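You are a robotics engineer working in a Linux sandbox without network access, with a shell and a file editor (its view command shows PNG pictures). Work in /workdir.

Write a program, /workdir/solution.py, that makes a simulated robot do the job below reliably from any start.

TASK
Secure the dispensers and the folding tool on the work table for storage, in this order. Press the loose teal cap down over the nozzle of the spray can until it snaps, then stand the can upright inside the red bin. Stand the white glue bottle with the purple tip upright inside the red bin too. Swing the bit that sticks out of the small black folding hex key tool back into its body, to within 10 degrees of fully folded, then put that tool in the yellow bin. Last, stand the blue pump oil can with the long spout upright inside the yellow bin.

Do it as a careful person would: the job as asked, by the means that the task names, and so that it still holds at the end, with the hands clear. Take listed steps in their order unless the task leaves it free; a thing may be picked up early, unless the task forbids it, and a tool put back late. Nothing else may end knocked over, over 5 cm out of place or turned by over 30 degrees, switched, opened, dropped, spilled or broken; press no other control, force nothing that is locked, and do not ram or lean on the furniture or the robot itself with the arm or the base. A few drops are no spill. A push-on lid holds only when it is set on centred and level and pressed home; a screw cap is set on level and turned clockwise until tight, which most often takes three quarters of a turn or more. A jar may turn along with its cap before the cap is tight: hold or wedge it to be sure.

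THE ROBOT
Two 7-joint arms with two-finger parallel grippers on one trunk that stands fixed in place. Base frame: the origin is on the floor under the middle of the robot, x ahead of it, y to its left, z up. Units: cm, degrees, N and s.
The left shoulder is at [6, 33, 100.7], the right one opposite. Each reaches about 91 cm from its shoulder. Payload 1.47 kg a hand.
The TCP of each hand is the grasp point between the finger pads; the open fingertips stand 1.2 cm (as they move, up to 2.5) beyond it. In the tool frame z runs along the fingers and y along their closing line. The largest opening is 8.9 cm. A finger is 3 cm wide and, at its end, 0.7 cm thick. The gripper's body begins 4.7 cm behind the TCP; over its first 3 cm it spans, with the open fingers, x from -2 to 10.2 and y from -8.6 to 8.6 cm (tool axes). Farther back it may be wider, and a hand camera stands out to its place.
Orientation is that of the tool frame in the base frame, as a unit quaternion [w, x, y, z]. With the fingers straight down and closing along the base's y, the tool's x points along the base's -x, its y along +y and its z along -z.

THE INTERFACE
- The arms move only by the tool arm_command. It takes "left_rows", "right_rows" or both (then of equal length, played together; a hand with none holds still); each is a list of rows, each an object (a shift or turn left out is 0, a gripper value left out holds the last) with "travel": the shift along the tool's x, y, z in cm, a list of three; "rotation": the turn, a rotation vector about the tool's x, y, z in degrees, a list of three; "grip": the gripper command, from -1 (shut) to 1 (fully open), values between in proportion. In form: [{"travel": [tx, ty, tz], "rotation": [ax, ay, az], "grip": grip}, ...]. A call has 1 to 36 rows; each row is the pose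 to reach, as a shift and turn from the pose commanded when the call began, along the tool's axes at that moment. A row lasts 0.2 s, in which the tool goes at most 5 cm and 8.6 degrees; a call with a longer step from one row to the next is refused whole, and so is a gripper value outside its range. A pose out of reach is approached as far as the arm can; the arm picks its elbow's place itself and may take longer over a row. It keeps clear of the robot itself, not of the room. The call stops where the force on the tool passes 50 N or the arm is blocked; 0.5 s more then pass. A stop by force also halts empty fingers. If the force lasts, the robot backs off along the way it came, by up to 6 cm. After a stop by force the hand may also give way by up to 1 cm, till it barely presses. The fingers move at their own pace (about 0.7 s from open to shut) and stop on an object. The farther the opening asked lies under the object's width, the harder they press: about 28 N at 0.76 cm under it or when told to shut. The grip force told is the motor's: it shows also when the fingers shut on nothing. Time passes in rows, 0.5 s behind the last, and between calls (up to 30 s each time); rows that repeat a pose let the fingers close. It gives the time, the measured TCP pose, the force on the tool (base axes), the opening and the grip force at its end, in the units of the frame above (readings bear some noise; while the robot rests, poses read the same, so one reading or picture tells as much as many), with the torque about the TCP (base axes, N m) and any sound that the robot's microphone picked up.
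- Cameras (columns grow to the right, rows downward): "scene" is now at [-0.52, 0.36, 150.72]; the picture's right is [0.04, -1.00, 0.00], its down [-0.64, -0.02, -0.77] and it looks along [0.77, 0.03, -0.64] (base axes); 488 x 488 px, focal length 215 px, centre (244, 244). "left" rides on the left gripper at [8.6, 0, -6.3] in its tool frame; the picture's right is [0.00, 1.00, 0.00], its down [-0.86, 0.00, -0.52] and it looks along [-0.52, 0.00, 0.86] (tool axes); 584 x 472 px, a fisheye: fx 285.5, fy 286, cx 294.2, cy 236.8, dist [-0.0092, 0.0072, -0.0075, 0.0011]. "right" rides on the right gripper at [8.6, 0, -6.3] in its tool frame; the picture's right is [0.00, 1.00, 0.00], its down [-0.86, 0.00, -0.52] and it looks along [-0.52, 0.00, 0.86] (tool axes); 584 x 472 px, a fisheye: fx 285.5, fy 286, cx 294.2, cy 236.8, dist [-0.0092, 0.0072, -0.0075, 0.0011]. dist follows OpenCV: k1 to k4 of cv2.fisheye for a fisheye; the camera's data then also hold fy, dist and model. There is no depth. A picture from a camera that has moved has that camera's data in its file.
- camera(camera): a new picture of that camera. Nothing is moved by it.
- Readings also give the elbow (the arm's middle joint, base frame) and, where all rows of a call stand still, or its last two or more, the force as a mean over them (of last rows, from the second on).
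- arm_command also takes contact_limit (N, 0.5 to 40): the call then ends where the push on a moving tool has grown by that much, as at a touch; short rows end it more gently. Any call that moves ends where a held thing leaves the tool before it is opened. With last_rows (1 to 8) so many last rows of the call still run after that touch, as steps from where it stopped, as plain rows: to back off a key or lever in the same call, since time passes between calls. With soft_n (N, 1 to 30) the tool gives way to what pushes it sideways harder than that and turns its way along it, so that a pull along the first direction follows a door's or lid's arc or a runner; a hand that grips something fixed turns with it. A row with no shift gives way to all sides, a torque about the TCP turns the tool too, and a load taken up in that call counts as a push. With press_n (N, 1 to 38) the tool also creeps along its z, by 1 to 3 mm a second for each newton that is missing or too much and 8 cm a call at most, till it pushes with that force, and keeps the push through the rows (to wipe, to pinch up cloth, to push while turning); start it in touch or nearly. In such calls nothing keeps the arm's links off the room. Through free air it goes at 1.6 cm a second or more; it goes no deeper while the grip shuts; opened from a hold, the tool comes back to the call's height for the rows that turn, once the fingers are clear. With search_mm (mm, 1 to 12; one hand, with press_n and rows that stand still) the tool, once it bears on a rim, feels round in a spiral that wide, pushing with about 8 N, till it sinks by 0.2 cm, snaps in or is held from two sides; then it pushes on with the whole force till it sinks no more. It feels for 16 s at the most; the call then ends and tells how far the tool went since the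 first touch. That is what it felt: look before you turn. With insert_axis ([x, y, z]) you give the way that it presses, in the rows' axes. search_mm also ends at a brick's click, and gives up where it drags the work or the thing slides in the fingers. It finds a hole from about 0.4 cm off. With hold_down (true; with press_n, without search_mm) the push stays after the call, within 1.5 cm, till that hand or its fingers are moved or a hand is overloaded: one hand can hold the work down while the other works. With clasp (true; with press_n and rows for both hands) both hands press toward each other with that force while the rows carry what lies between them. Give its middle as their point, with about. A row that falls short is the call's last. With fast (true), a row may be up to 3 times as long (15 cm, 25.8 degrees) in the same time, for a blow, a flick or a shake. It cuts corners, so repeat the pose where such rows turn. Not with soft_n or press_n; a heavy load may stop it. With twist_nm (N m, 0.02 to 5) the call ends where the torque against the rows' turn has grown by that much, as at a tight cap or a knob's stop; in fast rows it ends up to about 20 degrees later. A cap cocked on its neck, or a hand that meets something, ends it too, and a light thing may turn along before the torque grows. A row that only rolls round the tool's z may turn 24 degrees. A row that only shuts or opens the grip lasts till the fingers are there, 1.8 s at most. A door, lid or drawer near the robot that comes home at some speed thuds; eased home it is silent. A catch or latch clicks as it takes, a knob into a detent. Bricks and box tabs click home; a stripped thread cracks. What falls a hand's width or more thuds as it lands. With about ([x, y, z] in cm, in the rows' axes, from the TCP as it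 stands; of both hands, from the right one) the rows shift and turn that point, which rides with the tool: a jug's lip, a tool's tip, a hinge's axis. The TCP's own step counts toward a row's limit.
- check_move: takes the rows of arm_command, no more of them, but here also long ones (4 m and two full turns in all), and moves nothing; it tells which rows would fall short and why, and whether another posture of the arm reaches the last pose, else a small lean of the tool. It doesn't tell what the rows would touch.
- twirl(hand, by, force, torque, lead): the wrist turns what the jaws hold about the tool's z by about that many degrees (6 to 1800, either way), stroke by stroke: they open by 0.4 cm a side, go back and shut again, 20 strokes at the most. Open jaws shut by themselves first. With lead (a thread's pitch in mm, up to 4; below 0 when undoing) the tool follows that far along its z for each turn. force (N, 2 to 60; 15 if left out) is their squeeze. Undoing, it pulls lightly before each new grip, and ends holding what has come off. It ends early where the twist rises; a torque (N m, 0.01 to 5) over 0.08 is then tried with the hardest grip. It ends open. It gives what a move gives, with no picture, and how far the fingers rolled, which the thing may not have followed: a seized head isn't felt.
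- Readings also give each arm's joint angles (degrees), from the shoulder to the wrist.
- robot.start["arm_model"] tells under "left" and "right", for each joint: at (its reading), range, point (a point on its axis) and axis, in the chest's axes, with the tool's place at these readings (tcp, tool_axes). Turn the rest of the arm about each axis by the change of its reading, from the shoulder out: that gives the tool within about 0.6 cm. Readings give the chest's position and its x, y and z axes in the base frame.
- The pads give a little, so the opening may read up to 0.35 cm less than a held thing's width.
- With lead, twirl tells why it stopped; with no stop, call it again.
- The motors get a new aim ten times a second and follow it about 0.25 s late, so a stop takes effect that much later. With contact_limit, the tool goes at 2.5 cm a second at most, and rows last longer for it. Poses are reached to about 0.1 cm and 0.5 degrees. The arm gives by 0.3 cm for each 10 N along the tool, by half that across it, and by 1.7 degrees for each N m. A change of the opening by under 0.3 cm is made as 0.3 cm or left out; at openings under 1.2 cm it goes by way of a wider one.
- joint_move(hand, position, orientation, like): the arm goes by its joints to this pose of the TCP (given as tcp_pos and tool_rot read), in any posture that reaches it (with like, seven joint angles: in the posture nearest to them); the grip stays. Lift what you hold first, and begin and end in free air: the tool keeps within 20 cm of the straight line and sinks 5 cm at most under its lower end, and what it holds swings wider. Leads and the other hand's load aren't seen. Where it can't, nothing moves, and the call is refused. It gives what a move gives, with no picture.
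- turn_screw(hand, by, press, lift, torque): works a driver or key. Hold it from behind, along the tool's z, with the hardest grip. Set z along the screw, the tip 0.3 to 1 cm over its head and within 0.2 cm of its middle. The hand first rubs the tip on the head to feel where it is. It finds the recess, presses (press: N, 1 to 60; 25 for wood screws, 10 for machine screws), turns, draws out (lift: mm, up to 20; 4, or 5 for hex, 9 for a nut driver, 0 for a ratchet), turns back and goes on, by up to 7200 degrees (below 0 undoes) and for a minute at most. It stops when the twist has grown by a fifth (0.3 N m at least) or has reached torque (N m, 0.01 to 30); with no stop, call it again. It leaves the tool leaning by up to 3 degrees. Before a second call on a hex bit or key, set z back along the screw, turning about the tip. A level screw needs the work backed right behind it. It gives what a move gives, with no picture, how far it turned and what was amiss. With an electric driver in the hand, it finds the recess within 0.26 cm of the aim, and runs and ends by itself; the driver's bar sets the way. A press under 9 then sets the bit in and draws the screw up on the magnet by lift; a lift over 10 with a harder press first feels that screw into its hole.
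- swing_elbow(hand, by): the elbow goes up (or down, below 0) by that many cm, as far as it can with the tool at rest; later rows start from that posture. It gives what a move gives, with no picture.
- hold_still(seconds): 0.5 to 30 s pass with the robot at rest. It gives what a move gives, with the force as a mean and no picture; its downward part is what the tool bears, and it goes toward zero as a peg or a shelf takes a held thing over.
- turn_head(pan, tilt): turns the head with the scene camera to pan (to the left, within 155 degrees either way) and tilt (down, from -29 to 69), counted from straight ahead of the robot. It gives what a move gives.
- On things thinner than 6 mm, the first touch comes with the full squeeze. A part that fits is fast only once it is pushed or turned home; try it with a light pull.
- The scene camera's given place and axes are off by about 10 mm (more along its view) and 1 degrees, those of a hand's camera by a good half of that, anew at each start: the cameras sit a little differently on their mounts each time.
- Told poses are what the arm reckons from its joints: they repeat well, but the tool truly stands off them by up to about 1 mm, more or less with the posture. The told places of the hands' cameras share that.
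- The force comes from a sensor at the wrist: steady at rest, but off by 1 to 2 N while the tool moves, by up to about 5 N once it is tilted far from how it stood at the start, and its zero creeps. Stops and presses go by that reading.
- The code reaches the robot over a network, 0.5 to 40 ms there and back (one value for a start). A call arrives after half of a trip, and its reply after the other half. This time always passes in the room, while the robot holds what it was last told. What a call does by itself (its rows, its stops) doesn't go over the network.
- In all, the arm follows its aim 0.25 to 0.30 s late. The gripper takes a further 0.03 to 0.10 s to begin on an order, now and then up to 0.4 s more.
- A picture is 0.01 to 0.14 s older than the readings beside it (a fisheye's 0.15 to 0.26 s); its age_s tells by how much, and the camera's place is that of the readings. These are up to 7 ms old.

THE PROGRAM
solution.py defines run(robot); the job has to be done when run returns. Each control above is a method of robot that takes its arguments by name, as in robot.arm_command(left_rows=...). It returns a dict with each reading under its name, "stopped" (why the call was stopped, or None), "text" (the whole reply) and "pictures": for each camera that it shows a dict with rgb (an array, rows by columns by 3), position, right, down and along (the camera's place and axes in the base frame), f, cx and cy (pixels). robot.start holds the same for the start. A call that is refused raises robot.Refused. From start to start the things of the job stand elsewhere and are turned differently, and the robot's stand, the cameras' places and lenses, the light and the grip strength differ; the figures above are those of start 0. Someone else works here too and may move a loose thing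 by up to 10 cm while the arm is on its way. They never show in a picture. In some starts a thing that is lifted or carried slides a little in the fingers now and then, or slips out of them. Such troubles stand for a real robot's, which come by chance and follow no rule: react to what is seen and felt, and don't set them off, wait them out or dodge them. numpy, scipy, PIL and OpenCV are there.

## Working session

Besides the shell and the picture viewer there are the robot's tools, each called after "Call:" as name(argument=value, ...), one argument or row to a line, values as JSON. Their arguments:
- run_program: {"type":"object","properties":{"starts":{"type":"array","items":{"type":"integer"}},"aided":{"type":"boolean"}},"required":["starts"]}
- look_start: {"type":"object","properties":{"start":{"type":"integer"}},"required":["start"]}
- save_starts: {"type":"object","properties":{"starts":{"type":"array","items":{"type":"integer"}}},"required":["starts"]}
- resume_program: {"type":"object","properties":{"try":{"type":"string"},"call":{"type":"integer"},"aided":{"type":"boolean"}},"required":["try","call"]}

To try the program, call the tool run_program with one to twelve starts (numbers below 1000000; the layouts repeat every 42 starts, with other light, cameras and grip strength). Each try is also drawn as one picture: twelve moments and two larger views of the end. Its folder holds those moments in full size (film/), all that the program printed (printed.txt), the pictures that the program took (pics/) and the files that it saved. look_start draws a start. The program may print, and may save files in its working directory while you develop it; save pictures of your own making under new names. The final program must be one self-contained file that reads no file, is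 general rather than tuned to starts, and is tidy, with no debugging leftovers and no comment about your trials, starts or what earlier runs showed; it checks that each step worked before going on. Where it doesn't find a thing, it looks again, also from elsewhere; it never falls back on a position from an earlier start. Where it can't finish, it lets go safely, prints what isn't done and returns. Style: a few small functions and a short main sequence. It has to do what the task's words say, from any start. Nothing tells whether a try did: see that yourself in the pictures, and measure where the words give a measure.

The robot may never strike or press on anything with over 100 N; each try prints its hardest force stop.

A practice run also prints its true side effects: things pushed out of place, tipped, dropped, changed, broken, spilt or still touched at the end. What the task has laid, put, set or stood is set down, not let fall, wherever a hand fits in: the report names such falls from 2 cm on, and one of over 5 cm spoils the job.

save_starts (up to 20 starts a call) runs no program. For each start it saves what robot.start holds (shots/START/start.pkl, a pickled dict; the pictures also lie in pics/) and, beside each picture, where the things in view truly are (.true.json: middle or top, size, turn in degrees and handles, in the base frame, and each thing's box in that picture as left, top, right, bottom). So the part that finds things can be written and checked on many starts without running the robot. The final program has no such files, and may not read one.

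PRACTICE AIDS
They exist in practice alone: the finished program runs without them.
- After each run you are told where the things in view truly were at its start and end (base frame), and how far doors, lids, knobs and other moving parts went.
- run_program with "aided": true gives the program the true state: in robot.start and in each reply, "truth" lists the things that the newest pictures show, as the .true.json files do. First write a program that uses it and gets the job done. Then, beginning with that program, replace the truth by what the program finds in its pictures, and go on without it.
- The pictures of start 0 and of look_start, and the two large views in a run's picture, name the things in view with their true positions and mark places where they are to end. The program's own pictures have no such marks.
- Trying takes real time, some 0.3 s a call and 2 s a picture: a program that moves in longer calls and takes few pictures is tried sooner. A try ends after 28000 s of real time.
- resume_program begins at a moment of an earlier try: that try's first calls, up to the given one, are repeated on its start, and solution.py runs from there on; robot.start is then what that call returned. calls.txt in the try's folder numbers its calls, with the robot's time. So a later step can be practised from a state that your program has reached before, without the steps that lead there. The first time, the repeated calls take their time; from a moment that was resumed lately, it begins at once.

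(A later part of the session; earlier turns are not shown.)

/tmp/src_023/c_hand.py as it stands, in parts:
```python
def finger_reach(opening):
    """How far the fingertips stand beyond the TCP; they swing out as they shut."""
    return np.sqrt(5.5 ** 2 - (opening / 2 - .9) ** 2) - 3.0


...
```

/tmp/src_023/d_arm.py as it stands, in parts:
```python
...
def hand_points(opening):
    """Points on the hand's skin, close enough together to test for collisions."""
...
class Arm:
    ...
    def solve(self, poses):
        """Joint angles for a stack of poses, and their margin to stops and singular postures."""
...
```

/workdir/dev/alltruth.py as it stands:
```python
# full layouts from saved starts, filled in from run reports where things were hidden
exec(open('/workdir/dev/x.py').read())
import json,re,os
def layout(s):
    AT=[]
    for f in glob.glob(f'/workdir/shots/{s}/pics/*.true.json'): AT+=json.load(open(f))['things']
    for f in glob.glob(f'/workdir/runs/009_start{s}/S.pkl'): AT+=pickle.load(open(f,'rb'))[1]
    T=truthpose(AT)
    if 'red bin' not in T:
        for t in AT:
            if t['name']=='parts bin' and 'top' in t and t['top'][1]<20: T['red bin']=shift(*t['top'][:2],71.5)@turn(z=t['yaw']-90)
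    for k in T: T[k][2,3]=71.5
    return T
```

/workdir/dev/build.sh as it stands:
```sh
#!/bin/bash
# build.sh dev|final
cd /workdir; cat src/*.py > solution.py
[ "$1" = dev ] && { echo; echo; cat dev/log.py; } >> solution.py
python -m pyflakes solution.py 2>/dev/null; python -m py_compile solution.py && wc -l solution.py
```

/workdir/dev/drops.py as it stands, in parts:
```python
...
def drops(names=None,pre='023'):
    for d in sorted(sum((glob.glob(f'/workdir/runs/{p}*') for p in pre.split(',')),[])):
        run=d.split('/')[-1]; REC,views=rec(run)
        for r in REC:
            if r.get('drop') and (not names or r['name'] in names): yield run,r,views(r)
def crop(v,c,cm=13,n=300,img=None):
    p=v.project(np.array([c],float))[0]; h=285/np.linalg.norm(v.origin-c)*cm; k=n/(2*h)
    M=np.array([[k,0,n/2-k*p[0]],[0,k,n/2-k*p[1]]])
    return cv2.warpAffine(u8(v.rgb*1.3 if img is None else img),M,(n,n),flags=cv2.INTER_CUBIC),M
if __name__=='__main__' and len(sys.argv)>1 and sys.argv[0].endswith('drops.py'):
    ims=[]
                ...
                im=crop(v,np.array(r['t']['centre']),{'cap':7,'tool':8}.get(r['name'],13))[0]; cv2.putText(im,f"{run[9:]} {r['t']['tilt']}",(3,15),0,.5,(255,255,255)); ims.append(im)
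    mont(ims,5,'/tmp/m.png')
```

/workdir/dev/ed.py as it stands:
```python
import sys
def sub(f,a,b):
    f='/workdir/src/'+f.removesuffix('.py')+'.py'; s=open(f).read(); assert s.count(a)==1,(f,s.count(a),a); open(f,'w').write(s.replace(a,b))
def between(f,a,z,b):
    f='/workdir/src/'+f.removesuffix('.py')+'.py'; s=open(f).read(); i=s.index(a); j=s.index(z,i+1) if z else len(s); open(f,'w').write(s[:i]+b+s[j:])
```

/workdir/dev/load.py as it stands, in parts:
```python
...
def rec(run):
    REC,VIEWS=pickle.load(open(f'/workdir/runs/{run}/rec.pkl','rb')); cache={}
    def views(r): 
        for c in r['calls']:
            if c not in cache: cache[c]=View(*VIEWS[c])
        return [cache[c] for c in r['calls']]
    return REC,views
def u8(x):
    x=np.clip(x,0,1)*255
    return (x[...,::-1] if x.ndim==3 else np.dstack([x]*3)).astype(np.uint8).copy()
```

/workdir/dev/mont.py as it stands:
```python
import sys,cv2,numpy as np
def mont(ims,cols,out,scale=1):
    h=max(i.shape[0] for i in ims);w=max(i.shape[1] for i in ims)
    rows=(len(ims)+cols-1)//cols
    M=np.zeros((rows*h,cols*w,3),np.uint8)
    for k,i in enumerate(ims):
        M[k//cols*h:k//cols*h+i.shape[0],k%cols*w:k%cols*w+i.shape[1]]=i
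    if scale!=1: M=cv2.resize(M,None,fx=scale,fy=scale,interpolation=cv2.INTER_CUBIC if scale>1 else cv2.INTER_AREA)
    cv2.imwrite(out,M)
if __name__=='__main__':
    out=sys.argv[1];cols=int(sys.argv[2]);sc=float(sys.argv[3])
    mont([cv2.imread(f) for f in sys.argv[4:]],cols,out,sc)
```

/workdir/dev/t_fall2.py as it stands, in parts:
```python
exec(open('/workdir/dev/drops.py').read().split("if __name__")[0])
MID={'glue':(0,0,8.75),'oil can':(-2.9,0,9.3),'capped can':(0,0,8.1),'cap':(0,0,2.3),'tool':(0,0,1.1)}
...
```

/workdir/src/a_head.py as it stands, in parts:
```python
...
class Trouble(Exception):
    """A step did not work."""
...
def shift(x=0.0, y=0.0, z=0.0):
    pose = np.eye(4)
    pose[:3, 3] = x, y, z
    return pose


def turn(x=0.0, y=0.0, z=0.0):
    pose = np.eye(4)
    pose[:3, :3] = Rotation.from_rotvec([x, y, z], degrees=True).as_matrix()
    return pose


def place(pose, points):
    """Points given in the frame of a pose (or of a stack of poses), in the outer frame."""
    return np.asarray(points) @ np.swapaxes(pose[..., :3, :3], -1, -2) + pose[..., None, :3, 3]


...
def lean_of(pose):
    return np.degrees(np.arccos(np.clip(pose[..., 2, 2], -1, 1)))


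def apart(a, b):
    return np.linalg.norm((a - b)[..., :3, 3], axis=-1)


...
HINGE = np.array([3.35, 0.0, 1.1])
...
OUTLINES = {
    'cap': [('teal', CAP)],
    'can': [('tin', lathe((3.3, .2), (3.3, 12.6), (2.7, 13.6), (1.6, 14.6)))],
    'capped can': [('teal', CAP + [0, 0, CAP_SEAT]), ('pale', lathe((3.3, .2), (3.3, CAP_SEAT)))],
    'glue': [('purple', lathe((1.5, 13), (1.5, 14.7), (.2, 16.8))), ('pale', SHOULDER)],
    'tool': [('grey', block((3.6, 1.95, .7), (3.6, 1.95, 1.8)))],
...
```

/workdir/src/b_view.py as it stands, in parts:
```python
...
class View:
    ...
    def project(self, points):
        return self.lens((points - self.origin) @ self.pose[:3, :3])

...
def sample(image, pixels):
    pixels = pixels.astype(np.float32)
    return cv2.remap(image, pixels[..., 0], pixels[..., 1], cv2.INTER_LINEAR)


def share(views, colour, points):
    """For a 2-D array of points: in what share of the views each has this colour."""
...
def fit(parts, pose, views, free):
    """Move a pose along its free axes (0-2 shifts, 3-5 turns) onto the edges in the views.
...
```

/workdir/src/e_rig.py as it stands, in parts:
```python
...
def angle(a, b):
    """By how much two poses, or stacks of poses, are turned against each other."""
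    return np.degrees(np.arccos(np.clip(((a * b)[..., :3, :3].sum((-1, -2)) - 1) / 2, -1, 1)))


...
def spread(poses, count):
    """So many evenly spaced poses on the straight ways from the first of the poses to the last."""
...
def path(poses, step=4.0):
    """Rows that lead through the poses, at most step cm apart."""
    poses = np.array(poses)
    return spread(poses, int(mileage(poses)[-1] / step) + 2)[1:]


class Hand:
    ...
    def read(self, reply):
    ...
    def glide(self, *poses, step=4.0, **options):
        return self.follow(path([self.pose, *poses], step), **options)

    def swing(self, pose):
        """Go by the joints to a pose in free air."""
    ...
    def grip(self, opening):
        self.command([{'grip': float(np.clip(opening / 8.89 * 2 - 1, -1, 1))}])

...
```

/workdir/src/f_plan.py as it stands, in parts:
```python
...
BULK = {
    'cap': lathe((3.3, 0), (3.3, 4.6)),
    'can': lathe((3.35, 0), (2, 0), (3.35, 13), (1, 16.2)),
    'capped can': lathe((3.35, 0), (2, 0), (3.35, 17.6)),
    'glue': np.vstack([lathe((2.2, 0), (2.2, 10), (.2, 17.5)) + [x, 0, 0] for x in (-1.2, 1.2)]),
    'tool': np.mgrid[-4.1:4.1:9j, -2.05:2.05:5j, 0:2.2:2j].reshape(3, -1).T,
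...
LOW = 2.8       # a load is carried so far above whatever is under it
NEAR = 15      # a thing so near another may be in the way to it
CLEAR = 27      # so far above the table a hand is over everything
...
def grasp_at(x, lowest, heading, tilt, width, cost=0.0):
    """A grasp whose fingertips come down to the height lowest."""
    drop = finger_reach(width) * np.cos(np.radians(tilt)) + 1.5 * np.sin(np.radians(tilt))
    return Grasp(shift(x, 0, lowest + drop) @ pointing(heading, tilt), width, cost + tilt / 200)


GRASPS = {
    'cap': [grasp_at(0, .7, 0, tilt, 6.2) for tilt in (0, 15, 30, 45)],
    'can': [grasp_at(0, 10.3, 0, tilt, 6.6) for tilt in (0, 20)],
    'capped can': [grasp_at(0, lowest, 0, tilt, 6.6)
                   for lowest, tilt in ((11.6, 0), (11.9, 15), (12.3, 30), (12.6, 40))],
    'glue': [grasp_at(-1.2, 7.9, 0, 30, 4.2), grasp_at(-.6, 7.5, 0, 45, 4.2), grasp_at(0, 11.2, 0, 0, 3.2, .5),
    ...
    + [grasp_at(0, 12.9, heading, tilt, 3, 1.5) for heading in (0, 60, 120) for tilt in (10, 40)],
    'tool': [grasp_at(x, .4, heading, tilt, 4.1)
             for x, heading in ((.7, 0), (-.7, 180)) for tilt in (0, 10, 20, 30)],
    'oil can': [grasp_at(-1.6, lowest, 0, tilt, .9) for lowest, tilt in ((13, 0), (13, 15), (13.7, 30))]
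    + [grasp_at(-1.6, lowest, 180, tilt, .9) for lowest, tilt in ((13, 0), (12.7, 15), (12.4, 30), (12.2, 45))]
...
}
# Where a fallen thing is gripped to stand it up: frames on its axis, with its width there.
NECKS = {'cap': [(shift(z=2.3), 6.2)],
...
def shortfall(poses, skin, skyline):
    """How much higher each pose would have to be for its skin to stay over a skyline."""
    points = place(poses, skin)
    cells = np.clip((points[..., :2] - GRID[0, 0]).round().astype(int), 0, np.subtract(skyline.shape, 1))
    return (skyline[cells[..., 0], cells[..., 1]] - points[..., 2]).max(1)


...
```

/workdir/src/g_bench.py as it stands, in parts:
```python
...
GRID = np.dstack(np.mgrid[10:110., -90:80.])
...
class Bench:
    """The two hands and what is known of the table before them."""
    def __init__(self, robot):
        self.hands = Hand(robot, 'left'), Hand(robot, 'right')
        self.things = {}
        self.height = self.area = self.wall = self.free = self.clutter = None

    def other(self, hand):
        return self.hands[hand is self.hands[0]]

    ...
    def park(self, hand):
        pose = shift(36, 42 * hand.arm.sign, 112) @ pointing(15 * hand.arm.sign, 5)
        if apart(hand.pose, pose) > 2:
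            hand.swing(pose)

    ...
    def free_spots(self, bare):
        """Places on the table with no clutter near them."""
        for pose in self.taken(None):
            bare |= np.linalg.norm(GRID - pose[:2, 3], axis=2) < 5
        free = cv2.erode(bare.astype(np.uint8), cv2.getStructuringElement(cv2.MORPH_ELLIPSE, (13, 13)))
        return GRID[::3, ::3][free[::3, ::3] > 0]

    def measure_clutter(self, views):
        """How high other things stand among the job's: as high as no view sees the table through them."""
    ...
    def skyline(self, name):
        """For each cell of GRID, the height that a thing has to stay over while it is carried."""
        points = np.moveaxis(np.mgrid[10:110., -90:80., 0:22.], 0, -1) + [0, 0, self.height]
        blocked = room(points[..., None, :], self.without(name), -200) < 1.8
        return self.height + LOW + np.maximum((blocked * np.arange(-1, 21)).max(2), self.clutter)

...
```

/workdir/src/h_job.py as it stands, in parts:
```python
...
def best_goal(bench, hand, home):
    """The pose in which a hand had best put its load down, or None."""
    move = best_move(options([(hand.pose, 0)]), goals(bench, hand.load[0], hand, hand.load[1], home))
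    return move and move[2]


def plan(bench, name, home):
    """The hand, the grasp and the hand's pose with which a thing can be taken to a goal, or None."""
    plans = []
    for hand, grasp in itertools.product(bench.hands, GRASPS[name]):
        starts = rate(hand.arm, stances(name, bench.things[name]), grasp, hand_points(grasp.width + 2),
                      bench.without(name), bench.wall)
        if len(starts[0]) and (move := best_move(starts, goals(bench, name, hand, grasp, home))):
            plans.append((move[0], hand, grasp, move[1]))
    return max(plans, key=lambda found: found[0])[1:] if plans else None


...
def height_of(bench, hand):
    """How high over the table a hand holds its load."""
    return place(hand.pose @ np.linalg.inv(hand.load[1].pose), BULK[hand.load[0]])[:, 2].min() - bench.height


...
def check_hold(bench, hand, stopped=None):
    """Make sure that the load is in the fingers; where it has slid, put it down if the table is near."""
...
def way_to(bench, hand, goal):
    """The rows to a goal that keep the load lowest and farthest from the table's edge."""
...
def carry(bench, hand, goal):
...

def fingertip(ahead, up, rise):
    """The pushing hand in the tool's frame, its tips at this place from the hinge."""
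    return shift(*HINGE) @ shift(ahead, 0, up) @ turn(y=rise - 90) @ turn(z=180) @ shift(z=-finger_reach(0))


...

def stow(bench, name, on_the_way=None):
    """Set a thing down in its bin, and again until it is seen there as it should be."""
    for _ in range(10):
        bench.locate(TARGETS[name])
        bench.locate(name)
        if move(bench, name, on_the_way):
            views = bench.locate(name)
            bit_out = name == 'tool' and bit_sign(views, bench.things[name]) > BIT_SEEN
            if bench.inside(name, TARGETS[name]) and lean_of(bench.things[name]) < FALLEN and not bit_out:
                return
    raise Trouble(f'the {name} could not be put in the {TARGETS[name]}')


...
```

```bash
cd /workdir; cat dev/drops.py | head -30; cat > /tmp/t.py <<'EOF'
exec(open('/workdir/dev/drops.py').read().split("if __name__")[0])
ims=[]
for run,r,V in drops(['tool'],'027'):
    t=r['t']
    for v in V[1:3]:
        im,M=crop(v,np.array(t['centre']),7); cv2.putText(im,f"{run[9:]} {t['tilt']} {r['truth']['bit']['now']}",(3,15),0,.5,(255,255,255)); ims.append(cv2.resize(im,(230,230)))
mont(ims,6,'/tmp/m.png')
EOF
dev/build.sh final; python /tmp/t.py
```

```text
exec(open('/workdir/dev/load.py').read())
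def drops(names=None,pre='023'):
    for d in sorted(sum((glob.glob(f'/workdir/runs/{p}*') for p in pre.split(',')),[])):
        run=d.split('/')[-1]; REC,views=rec(run)
        for r in REC:
            if r.get('drop') and (not names or r['name'] in names): yield run,r,views(r)
def crop(v,c,cm=13,n=300,img=None):
    p=v.project(np.array([c],float))[0]; h=285/np.linalg.norm(v.origin-c)*cm; k=n/(2*h)
    M=np.array([[k,0,n/2-k*p[0]],[0,k,n/2-k*p[1]]])
    return cv2.warpAffine(u8(v.rgb*1.3 if img is None else img),M,(n,n),flags=cv2.INTER_CUBIC),M
if __name__=='__main__' and len(sys.argv)>1 and sys.argv[0].endswith('drops.py'):
    ims=[]
    for run,r,V in drops(sys.argv[1].split(',')):
        if r['t']['tilt']>=10:
            for v in V[:int(sys.argv[2])]:
                im=crop(v,np.array(r['t']['centre']),{'cap':7,'tool':8}.get(r['name'],13))[0]; cv2.putText(im,f"{run[9:]} {r['t']['tilt']}",(3,15),0,.5,(255,255,255)); ims.append(im)
    mont(ims,5,'/tmp/m.png')
1463 solution.py
```

View /tmp/m.png

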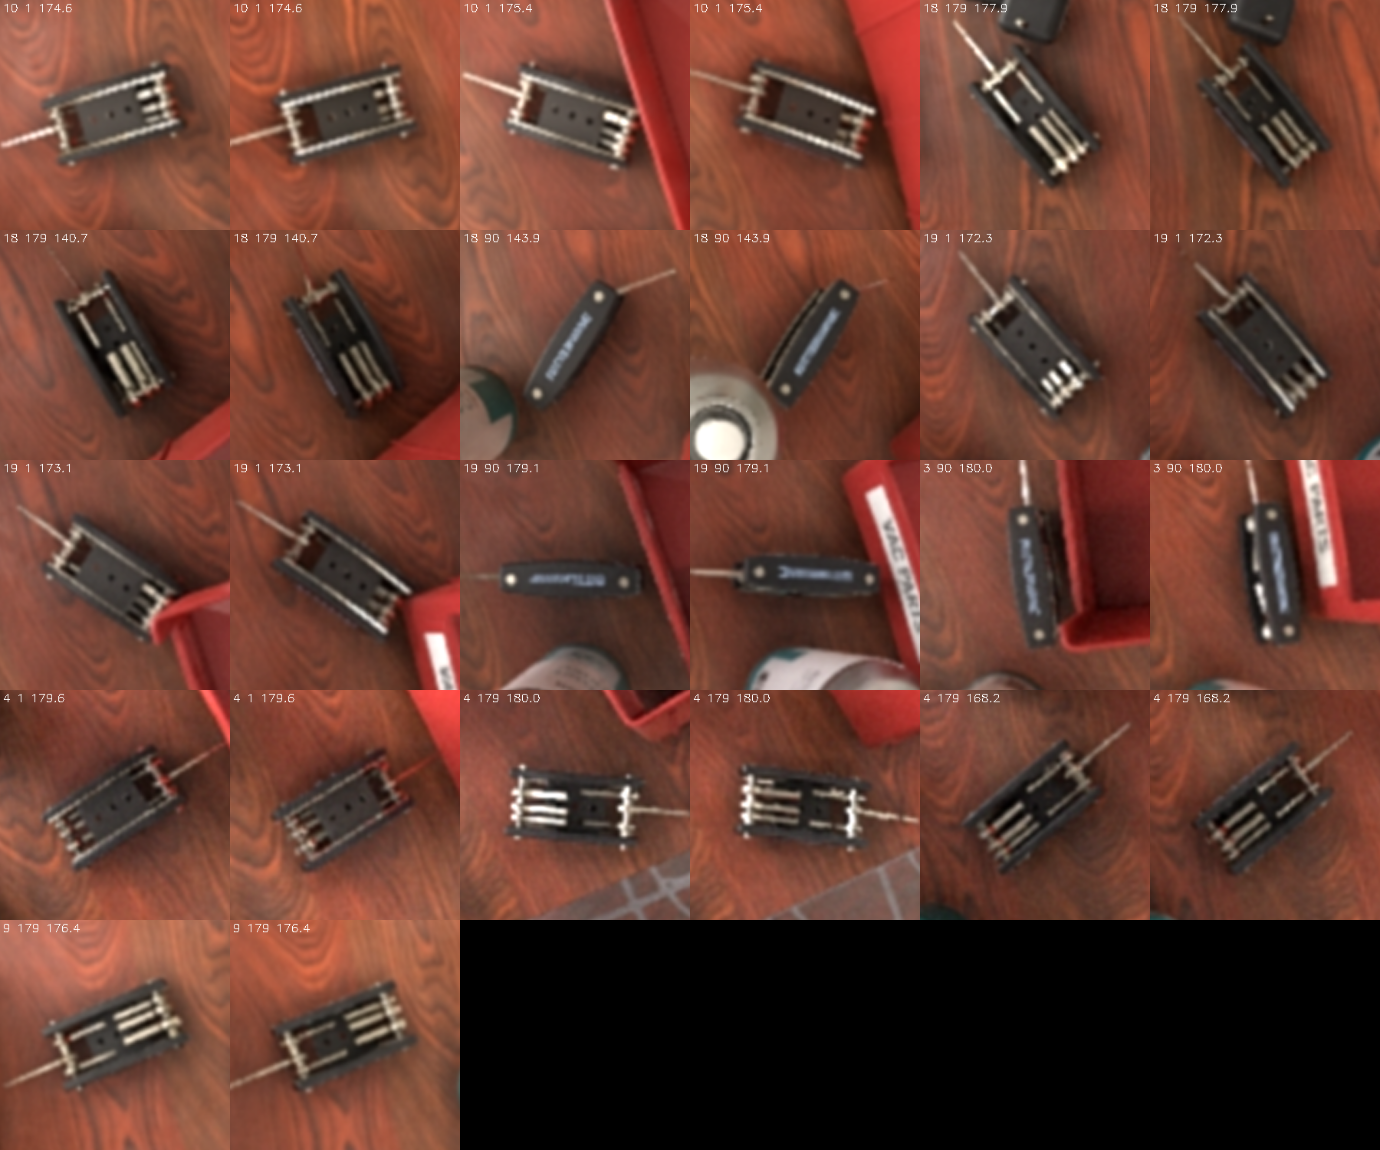

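```bash
cd /workdir; cat dev/t_plan.py; cat > /tmp/t.py <<'EOF'
exec(open('/workdir/dev/drops.py').read().split("if __name__")[0])
from scipy.spatial import cKDTree
print(len(hand_points(0)),len(hand_points(4.1)),finger_reach(0))
def ft(ahead, up, rise): return shift(*HINGE) @ shift(ahead, 0, up) @ turn(y=rise - 90) @ shift(z=-finger_reach(0))
FLIP=shift(z=1.1)@turn(x=180)@shift(z=-1.1)
for rend in (35,45):
  S=spread(np.array([ft(*t) for t in ((14,.4,25),(8, 3.4, 25), (3.2, 3.4, 25), (3.2, 0, 25), (2.9, -1.3, 27), (2.3, -2.3, 30), (1.2, -3, 35),(0, -3.2, 35), (-1.8, -3.2, rend), (-3.6, -3.1, rend),(-3.4,-1.1,rend))]),25)
  for side,F in (('up',np.eye(4)),('down',FLIP)):
    for x,heading in ((.7,0),(-.7,0),(-2.3,0),(-.7,180),(-2.3,180)):
        out=[]
        for tilt in (0,15,30,45):
            g=grasp_at(x,.4,heading,tilt,4.1); T=cKDTree(place(g.pose,hand_points(4.1)))
            out.append('/'.join(f"{T.query(place(F@S@turn(z=f),hand_points(0)).reshape(-1,3))[0].min():.1f}" for f in (0,180)))
        print(rend,side,x,heading,out)
EOF
python /tmp/t.py
```

```text
exec(open('/workdir/dev/alltruth.py').read())
class R: start=pickle.load(open('shots/1/start.pkl','rb'))
for s in map(int,sys.argv[1:]):
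    T=layout(s); t0=time.time()
    if 'cap' not in T or 'red bin' not in T: print(s,'incomplete'); continue
    b=Bench(R); b.things=T; b.height=71.5; b.wall=T['cap'][1,3]-98; edge=T['cap'][0,3]-5; line=f'{s} e{edge:.0f}:'
    b.area=(edge,edge+55,b.wall+7,70); b.clutter=np.zeros(GRID.shape[:2]); cy=T['cap'][1,3]
    b.clutter[(GRID[...,0]>edge+34)&(abs(GRID[...,1]-cy+36)<7)]=20
    b.clutter[(GRID[...,0]>edge+27)&(abs(GRID[...,1]-cy-10)<12)]=8
    b.free=np.array([(x,y) for x in np.arange(edge+6.5,edge+24,3) for y in range(-30,30,3)])
    for name in ('cap','capped can','glue','tool','oil can'):
        for leg in range(3):
            n=name; p=plan(b,n,True); direct=p is not None
            p=p or plan(b,n,False)
            if p is None and name=='cap':
                n='can'; b.free=b.free[np.linalg.norm(b.free-T[name][:2,3],axis=1)>14]; p=plan(b,n,False)
            if p is None: line+=f' {name[:6]} FAIL'; break
            h,g,pose=p; h.load=n,g; h.pose=shift(z=LOW)@pose; end=best_goal(b,h,direct); new=end@np.linalg.inv(g.pose)
            ga=room(place(pose,hand_points(g.width+2))[None],b.without(n),b.wall)[0]; gb=room(place(end,skin_of(n,g,g.width+1))[None],b.without(n,'can'),b.wall)[0]
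            line+=f"\n   {n[:6]}{'' if direct else '>'}[{h.side[0]}{[k for k,x in enumerate(GRASPS[n]) if x is g][0]} {ga:.1f} {gb:.1f}]"
            if n=='tool':
                t=time.time(); f=folding_pose(b,h); line+=f" fold {f[0,3]-edge:.0f},{f[2,3]-71.5:.0f} m{min(h.arm.solve((f@g.pose)[None])[1].min(),b.other(h).arm.solve(f@SWEEP)[1].min(),b.other(h).arm.solve(f@RETURN)[1].min()):.0f} {time.time()-t:.1f}s"
                h.pose=column(h.arm,h.pose,71.5+CLEAR)[-1]
            t=time.time(); rows=way_to(b,h,shift(z=LOW)@end); t=time.time()-t; feet=(rows@np.linalg.inv(g.pose))[:,:3,3]-[edge,0,71.5]
            dense=path([h.pose,*rows],.5); gap=room(place(dense,skin_of(n,g,g.width)),b.without(n),b.wall)
            line+=f" turn {angle(pose,end):.0f} rows {len(rows)} high {(feet[:,2]>6).sum()} top {feet[:,2].max():.0f} x {feet[0,0]:.0f}/{feet[np.argmax(feet[:,2]),0]:.0f}/{feet[:,0].max():.0f}/{feet[-1,0]:.0f} m {h.arm.solve(rows)[1].min():.0f} gap {gap.min():.1f} {t:.1f}s"
            if h.arm.solve(rows)[1].min()<0: print(np.c_[rows[:,:3,3],h.arm.solve(rows)[1],h.arm.solve(rows)[0]].round().astype(int)[h.arm.solve(rows)[1]<15])
            h.load=None; T[n]=upright(n,new)
            if direct: break
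        if name=='cap': del T['cap']; T['capped can']=T.pop('can')
    print(line,f'{time.time()-t0:.0f}s',flush=True)
1852 1904 2.4258639865002145
35 up 0.7 0 ['0.5/0.5', '0.8/0.8', '0.9/0.9', '0.9/0.9']
35 up -0.7 0 ['1.0/1.0', '1.0/1.0', '1.2/1.2', '1.2/1.2']
35 up -2.3 0 ['1.6/1.6', '1.6/1.6', '1.6/1.6', '1.8/1.8']
35 up -0.7 180 ['1.0/1.0', '1.2/1.2', '1.4/1.4', '0.2/0.2']
35 up -2.3 180 ['1.6/1.6', '1.9/1.9', '1.5/1.5', '0.2/0.2']
35 down 0.7 0 ['0.0/0.1', '0.1/0.1', '0.1/0.1', '0.5/0.0']
35 down -0.7 0 ['0.1/0.1', '0.1/0.1', '0.5/0.1', '0.5/0.1']
35 down -2.3 0 ['0.0/0.1', '0.1/0.1', '1.1/0.0', '1.0/1.0']
35 down -0.7 180 ['0.3/0.1', '0.1/0.0', '0.1/0.0', '0.0/0.0']
35 down -2.3 180 ['0.9/0.1', '0.1/0.1', '0.0/0.0', '0.0/0.0']
45 up 0.7 0 ['0.7/0.7', '1.0/1.0', '1.0/1.0', '0.9/0.9']
45 up -0.7 0 ['1.1/1.1', '1.1/1.1', '1.3/1.3', '1.4/1.4']
45 up -2.3 0 ['1.6/1.6', '1.6/1.6', '1.7/1.7', '2.0/2.0']
45 up -0.7 180 ['1.1/1.1', '1.3/1.3', '1.5/1.5', '0.2/0.2']
45 up -2.3 180 ['1.6/1.6', '1.8/1.8', '1.7/1.7', '0.2/0.2']
45 down 0.7 0 ['0.0/0.0', '0.1/0.1', '0.1/0.1', '0.3/0.1']
45 down -0.7 0 ['0.0/0.0', '0.1/0.0', '0.2/0.2', '0.5/0.1']
45 down -2.3 0 ['0.1/0.0', '0.1/0.1', '0.3/0.1', '0.9/0.1']
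45 down -0.7 180 ['0.1/0.1', '0.0/0.0', '0.0/0.0', '0.0/0.0']
45 down -2.3 180 ['0.2/0.0', '0.1/0.1', '0.0/0.0', '0.0/0.0']
```

```bash
cd /workdir; cp -r src /tmp/src_026; cat > /tmp/e.py <<'EOF'
exec(open('/workdir/dev/ed.py').read())
between('h_job',"def fingertip(","def stow(",'''# The shut fingertips of the pushing hand, in the tool's frame: they come over the bit, push it
# down and round the hinge, and end under the body.
SWEEP = np.array([shift(*HINGE) @ shift(ahead, 0, up) @ turn(y=-55) @ shift(z=-finger_reach(0)) for ahead, up in (
    (13, 1), (7, 4.2), (3.2, 4.2), (3.2, 0), (2.9, -1.3), (2.3, -2.3), (1.2, -3), (-1, -3.2), (-3.2, -3))])
RETURN = np.array([shift(x, 0, -4) @ SWEEP[-1] for x in (2, 14)])
FOLDED = 1.75   # how far the fingertips rise from there to a bit that is all the way in
BIT_SEEN = .17


def plan_folding(bench, holder):
    """The lowest and nearest place to fold the tool: the holder's pose, the tool's and the pusher's roll."""
    grasp, pusher, plans = holder.load[1].pose, bench.other(holder), []
    side = shift(z=HINGE[2]) @ turn(x=180 * bench.upturned) @ shift(z=-HINGE[2])
    frames = np.array([shift(bench.area[0] + x, y, bench.height) @ turn(z=heading) @ turn(y=-pitch) @ turn(x=roll)
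                       for x in (9, 16, 23) for y in range(0, 33, 8) for heading in range(0, 360, 15)
                       for pitch in range(0, 91, 15) for roll in (-30, 0, 30)])
    frames = frames[holder.arm.solve(shift(z=10) @ frames @ grasp)[1] > 0]
    for roll in turn(), turn(z=180):
        pushes = side @ np.concatenate([SWEEP[[0, 2, -1]], RETURN]) @ roll
        near = frames[pusher.arm.solve(shift(z=10) @ frames @ pushes[2])[1] > 0]
        skin = np.vstack([place(grasp, hand_points(4.1)[::3]), *place(pushes, hand_points(0)[::3]), BULK['tool']])
        near[:, 2, 3] += shortfall(near, skin, bench.skyline('tool'))
        margins = np.min([holder.arm.solve(near @ grasp)[1], pusher.arm.solve(shift(z=ABOVE) @ near @ pushes[0])[1],
                          *(pusher.arm.solve(near @ push)[1] for push in pushes)], 0)
        costs = near[:, 2, 3] + apart(near @ grasp, holder.pose) / 4 + angle(near @ grasp, holder.pose) / 12
        costs += np.maximum(bench.area[0] + 16 - near[:, 0, 3], 0) / 2 + 3 * np.maximum(10 - margins, 0)
        plans += [(cost, frame @ grasp, frame @ side, roll) for cost, frame in zip(costs, near)]
    if not plans:
        raise Trouble('the hands cannot meet to fold the tool')
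    return min(plans, key=lambda found: found[0])[1:]


def sweep(pusher, frame, roll):
    """Swing the bit round and press it in; gives whether it went in all the way."""
    way = frame @ SWEEP @ roll
    if pusher.glide(*way[1:], step=.7, contact_limit=8):
        pusher.glide(*way[max(np.argmin(apart(way, pusher.pose)) - 1, 0)::-1], step=1)
        return False
    pusher.glide(frame @ shift(z=3) @ SWEEP[-1] @ roll, step=.2, contact_limit=4)
    depth = apart(way[-1], pusher.pose)
    pusher.depths = [depth]
    pusher.glide(way[-1], *frame @ RETURN @ roll, way[0], step=2)
    return abs(depth - FOLDED) < .45


def fold(bench, holder):
    """Fold the bit in with the other hand's shut fingertips; gives whether it is felt to be in."""
    pusher, (hold, frame, roll) = bench.other(holder), plan_folding(bench, holder)
    ready = frame @ SWEEP[0] @ roll
    carry(bench, holder, hold)
    pusher.grip(0)
    pusher.swing(shift(z=ABOVE) @ ready)
    pusher.glide(ready, step=2)
    folded = sweep(pusher, frame, roll)
    pusher.glide(shift(z=ABOVE) @ ready)
    bench.park(pusher)
    check_hold(bench, holder)
    return folded


''')
sub('f_plan',"NEAR = 15 ","ABOVE = 15      # the hand that folds the tool comes down from so far above\nNEAR = 15 ")
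sub('g_bench',"        self.things = {}\n","        self.things, self.upturned = {}, False     # the poses, and whether the tool lies on its back\n")
EOF
python /tmp/e.py; dev/build.sh final
cat > dev/t_fold.py <<'EOF'
exec(open('/workdir/dev/load.py').read())
class R: start=pickle.load(open('/workdir/shots/1/start.pkl','rb'))
import os
up=int(sys.argv[1])
for run in sys.argv[2:]:
    REC,views=rec(run); r=REC[0]; b=Bench(R); b.height=H=r['height']; b.area=r['area']; b.wall=b.area[2]-7; b.things={r['name']:r['pose'] for r in REC[:7]}
    f=f'/tmp/clut_{run}.pkl'
    if not os.path.exists(f):
        V=views(r); x,y=GRID.transpose(2,0,1); pickle.dump((b.measure_clutter(V),b.free_spots(share(V,'wood',np.dstack([x,y,0*x+H]))>.35)),open(f,'wb'))
    b.clutter,b.free=pickle.load(open(f,'rb'))
    T=b.things; del T['cap'],T['can']; T['capped can']=T['red bin']@shift(6.5); T['glue']=T['red bin']@shift(-2); b.upturned=bool(up)
    p=plan(b,'tool',True)
    if not p: print(run,'no plan'); continue
    h,g,pose=p; h.load='tool',g; h.pose=shift(z=LOW)@pose; t=time.time()
    hold,frame,roll=plan_folding(b,h); t=time.time()-t; o=b.other(h)
    rows=way_to(b,h,hold); z=[height_of(b,type('H',(),dict(pose=p,load=h.load))) for p in rows]; m1=h.arm.solve(rows)[1].min()
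    h.pose=hold; end=best_goal(b,h,True); rows2=way_to(b,h,shift(z=LOW)@end)
    print(run[4:],h.side[0],f"g x{g.pose[0,3]:.1f} phi {np.degrees(np.arcsin(-g.pose[0,2])):.0f} | at {frame[0,3]-b.area[0]:.0f},{frame[1,3]:.0f} low {z[-1]:.0f} max {max(z):.0f} pitch {np.degrees(np.arcsin(frame[2,0])):.0f} yaw {np.degrees(np.arctan2(-frame[0,1],frame[1,1])):.0f} tilts {180-lean_of(hold):.0f} {180-lean_of(frame@SWEEP[0]):.0f} roll {roll[0,0]:.0f} m {h.arm.solve(hold[None])[1][0]:.0f} {o.arm.solve(frame@SWEEP@roll)[1].min():.0f} rows {len(rows)} m {m1:.0f} | rows {len(rows2)} m {h.arm.solve(rows2)[1].min():.0f} {t:.0f}s",flush=True)
EOF
python dev/t_fold.py 0 026_start{0,14,17,18,19} > /tmp/a.txt & python dev/t_fold.py 0 026_start{20,21,22,23,24}; wait; cat /tmp/a.txt
```

```text
1460 solution.py
start20 l g x-0.7 phi 10 | at 23,8 low 12 max 12 pitch 75 yaw -91 tilts 67 48 roll 1 m 36 24 rows 19 m 23 | rows 18 m 38 3s
start21 l g x-0.7 phi 10 | at 9,8 low 9 max 9 pitch 75 yaw -106 tilts 67 48 roll 1 m 45 17 rows 26 m 26 | rows 20 m 22 2s
start22 l g x0.7 phi -20 | at 16,16 low 14 max 19 pitch 60 yaw -78 tilts 84 63 roll 1 m 17 14 rows 30 m -99 | rows 18 m 19 2s
start23 l g x-0.7 phi 10 | at 9,8 low 13 max 14 pitch 30 yaw 150 tilts 20 95 roll 1 m 16 12 rows 9 m 14 | rows 18 m 18 2s
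start24 l g x0.7 phi -10 | at 16,16 low 14 max 17 pitch 60 yaw -78 tilts 74 63 roll 1 m 23 14 rows 28 m -11 | rows 17 m 26 2s
start0 l g x-0.7 phi -0 | at 16,8 low 18 max 19 pitch 60 yaw -108 tilts 64 63 roll 1 m 18 17 rows 26 m -99 | rows 17 m 16 2s
start14 l g x-0.7 phi 10 | at 9,8 low 13 max 16 pitch 30 yaw 150 tilts 20 95 roll 1 m 16 12 rows 13 m 16 | rows 18 m 27 3s
start17 l g x0.7 phi -10 | at 23,0 low 12 max 12 pitch 45 yaw -97 tilts 61 77 roll 1 m 44 15 rows 27 m 6 | rows 23 m 6 4s
start18 l g x-0.7 phi 30 | at 16,16 low 6 max 6 pitch 75 yaw 180 tilts 45 50 roll 1 m 24 12 rows 20 m 21 | rows 20 m 24 4s
start19 l g x0.7 phi -10 | at 23,16 low 13 max 14 pitch 60 yaw -78 tilts 74 63 roll 1 m 18 14 rows 28 m -0 | rows 21 m 13 3s
```

```bash
cd /workdir; cat > /tmp/e.py <<'EOF'
exec(open('/workdir/dev/ed.py').read())
between('h_job',"def plan_folding(","def stow(",'''def plan_folding(bench, holder):
    """The lowest and nearest place to fold the tool: the holder's poses, level and tilted, and the tool's."""
    grasp, pusher = holder.load[1].pose, bench.other(holder)
    side = shift(z=HINGE[2]) @ turn(x=180 * bench.upturned) @ shift(z=-HINGE[2])
    spots = np.array([shift(bench.area[0] + x, y, bench.height + LOW) @ turn(z=yaw)
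                      for x in (9, 16, 23) for y in range(0, 33, 8) for yaw in range(0, 360, 15)])
    spots = spots[holder.arm.solve(spots @ grasp)[1] > 5]
    tilts = np.array([turn(y=-pitch) @ turn(x=roll) for pitch in range(0, 91, 15) for roll in (-30, 0, 30)])
    level, frames = spots.repeat(len(tilts), 0), (spots[:, None] @ tilts).reshape(-1, 4, 4)
    pushes, skyline = side @ np.concatenate([SWEEP[[0, 2, -1]], RETURN]), bench.skyline('tool')
    skin = np.vstack([BULK['tool'], place(grasp, hand_points(4.1)[::4])])
    level[:, 2, 3] += shortfall(level, skin, skyline)
    frames[:, 2, 3] += shortfall(frames, np.vstack([skin, *place(pushes, hand_points(0)[::4])]), skyline)
    joints, margins = holder.arm.solve(frames @ grasp)
    for pose in shift(z=ABOVE) @ frames @ pushes[0], *(frames @ push for push in pushes):
        margins[margins > 0] = np.minimum(margins[margins > 0], pusher.arm.solve(pose[margins > 0])[1])
        if not (margins > 0).any():
            raise Trouble('the hands cannot meet to fold the tool')
    costs = (frames + level / 2)[:, 2, 3] + np.maximum(bench.area[0] + 16 - level[:, 0, 3], 0) / 2
    costs += apart(level @ grasp, holder.pose) / 6 + angle(level @ grasp, holder.pose) / 40
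    costs += abs(joints - holder.arm.solve(level @ grasp)[0]).max(1) / 12 + 3 * np.maximum(10 - margins, 0)
    best = np.argmin(costs)
    return level[best] @ grasp, frames[best] @ grasp, frames[best] @ side


def sweep(pusher, frame):
    """Swing the bit round and press it in; gives whether it went in all the way."""
    way = frame @ SWEEP
    if pusher.glide(*way[1:], step=.7, contact_limit=8):
        pusher.glide(*way[max(np.argmin(apart(way, pusher.pose)) - 1, 0)::-1], step=1)
        return False
    pusher.glide(frame @ shift(z=3) @ SWEEP[-1], step=.2, contact_limit=4)
    depth = apart(way[-1], pusher.pose)
    pusher.depths = [depth]
    pusher.glide(way[-1], *frame @ RETURN, way[0], step=2)
    return abs(depth - FOLDED) < .45


def fold(bench, holder):
    """Fold the bit in with the other hand's shut fingertips; gives whether it is felt to be in."""
    pusher, (level, tilted, frame) = bench.other(holder), plan_folding(bench, holder)
    ready = frame @ SWEEP[0]
    carry(bench, holder, level)
    carry(bench, holder, tilted)
    pusher.grip(0)
    pusher.swing(shift(z=ABOVE) @ ready)
    pusher.glide(ready, step=2)
    folded = sweep(pusher, frame)
    pusher.glide(shift(z=ABOVE) @ ready)
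    bench.park(pusher)
    check_hold(bench, holder)
    return folded


''')
sub('f_plan',"""    'tool': [grasp_at(x, .4, heading, tilt, 4.1)
             for x, heading in ((.7, 0), (-.7, 180)) for tilt in (0, 10, 20, 30)],
""","""    'tool': [grasp_at(-.7, .4, heading, tilt, 4.1, .6 - tilt / 50 * (heading / 90 - 1))
             for heading in (0, 180) for tilt in (0, 10, 20, 30)],
""")
sub('f_plan',"# Where a fallen thing is gripped","""# A tool on its back is held by its tail, as its bit folds in from above.
TAIL_GRASPS = [grasp_at(-2.3, .3, 0, tilt, 4.1) for tilt in (30, 40, 50)]
# Where a fallen thing is gripped""")
sub('h_job',"itertools.product(bench.hands, GRASPS[name]):\n        starts = rate","itertools.product(bench.hands, TAIL_GRASPS if name == 'tool' and bench.upturned else GRASPS[name]):\n        starts = rate")
EOF
python /tmp/e.py; dev/build.sh final
python - <<'EOF'
s=open('/workdir/dev/t_fold.py').read()
s=s.replace("hold,frame,roll=plan","level,hold,frame=plan").replace("    rows=way_to(b,h,hold);","    r0=way_to(b,h,level); z0=max(height_of(b,type('H',(),dict(pose=p,load=h.load))) for p in r0); m0=h.arm.solve(r0)[1].min(); h.pose=level\n    rows=way_to(b,h,hold);").replace("roll {roll[0,0]:.0f} ","").replace("@roll","").replace("| at","| rows {len(r0)} z {z0:.0f} m {m0:.0f} | at")
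open('/workdir/dev/t_fold.py','w').write(s)
EOF
python dev/t_fold.py 0 026_start{0,14,17,18,19,20,21,22,23,24} > /tmp/a.txt & python dev/t_fold.py 1 026_start{0,14,17,18,19,20,21,22,23,24}; wait; cat /tmp/a.txt
```

```text
1465 solution.py
026_start0 no plan
026_start14 no plan
026_start17 no plan
026_start18 no plan
026_start19 no plan
026_start20 no plan
026_start21 no plan
026_start22 no plan
026_start23 no plan
026_start24 no plan
start0 l g x-0.7 phi -0 | rows 19 z 7 m 25 | at 16,8 low 18 max 19 pitch 60 yaw -108 tilts 64 63 m 18 17 rows 14 m 18 | rows 17 m 16 2s
start14 l g x-0.7 phi 30 | rows 25 z 6 m 7 | at 16,16 low 12 max 12 pitch 75 yaw -105 tilts 45 50 m 43 9 rows 14 m 41 | rows 16 m 26 2s
start17 l g x-0.7 phi 20 | rows 37 z 8 m 9 | at 23,8 low 12 max 12 pitch 60 yaw -102 tilts 45 63 m 48 14 rows 15 m 24 | rows 22 m 5 2s
start18 l g x-0.7 phi 30 | rows 35 z 21 m 2 | at 23,8 low 10 max 10 pitch 60 yaw -87 tilts 36 63 m 53 28 rows 14 m 20 | rows 18 m 38 3s
start19 l g x-0.7 phi 10 | rows 37 z 16 m 20 | at 23,16 low 13 max 15 pitch 60 yaw -78 tilts 55 63 m 33 14 rows 13 m 32 | rows 22 m 24 3s
start20 l g x-0.7 phi 10 | rows 11 z 3 m 25 | at 23,8 low 12 max 12 pitch 75 yaw -91 tilts 67 48 m 36 24 rows 14 m 36 | rows 18 m 37 3s
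start21 l g x-0.7 phi 30 | rows 26 z 4 m 8 | at 9,16 low 5 max 13 pitch 75 yaw -119 tilts 47 48 m 15 10 rows 16 m 10 | rows 20 m 11 2s
start22 l g x-0.7 phi -0 | rows 45 z 16 m 26 | at 16,16 low 14 max 14 pitch 60 yaw -102 tilts 64 63 m 33 14 rows 13 m 33 | rows 17 m 29 3s
start23 l g x-0.7 phi 20 | rows 23 z 3 m 17 | at 9,16 low 9 max 14 pitch 75 yaw -119 tilts 57 48 m 36 10 rows 16 m 34 | rows 17 m 29 3s
start24 l g x-0.7 phi 20 | rows 32 z 7 m 4 | at 16,16 low 15 max 15 pitch 60 yaw -105 tilts 40 65 m 39 14 rows 11 m 39 | rows 14 m 42 3s
```

```bash
cd /workdir; cat > dev/tooldata.py <<'EOF'
exec(open('/workdir/dev/drops.py').read().split("if __name__")[0])
def tooldata(pres='026,027,022'):
    """(label, true resting pose, views, record)"""
    for d in sorted(sum((glob.glob(f'/workdir/runs/{p}*') for p in pres.split(',')),[])):
        run=d.split('/')[-1]; REC,views=rec(run)
        for r in REC:
            if r['name']!='tool' or len(r['calls']) not in (2,4) or 'tool' not in r['truth']: continue
            t=r['truth']['tool']; bit=r['truth'].get('bit')
            if run[:3]=='027' and not r.get('drop'): continue
            if t['centre'][2]-r['height']>3: continue
            P=shift(*t['centre'][:2],t['foot_top_z'][0])@turn(z=t['yaw']+90)
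            if t['tilt']>10:
                if (np.array(bit['centre'])-t['centre'])@P[:3,0]<0: P=P@turn(z=180)
            V=views(r)
            for k in range(0,len(V),2): yield f"{run[1:3]}_{run[9:]} t{t['tilt']} b{bit['now'] if bit else 178:.0f}",P,V[k:k+2],r
EOF
cat > /tmp/t.py <<'EOF'
exec(open('/workdir/dev/tooldata.py').read())
ims=[]; seen=set()
x,y=np.meshgrid(np.arange(-5,8,.06),np.arange(-2.8,2.8,.06))
for lab,P,V,r in tooldata('026,027'):
    if 't90' in lab: continue
    p=fit(OUTLINES['tool'],P,V,(0,1,5))[0]
    im=np.mean([sample(v.rgb,v.project(place(p,np.dstack([x,y,0*x+1.3])))) for v in V],0)
    im=u8(im*1.6); cv2.putText(im,lab,(2,10),0,.4,(255,255,255)); ims.append(im)
print(len(ims)); mont(ims[:54],6,'/tmp/m.png')
EOF
python /tmp/t.py
```

```text
38
```

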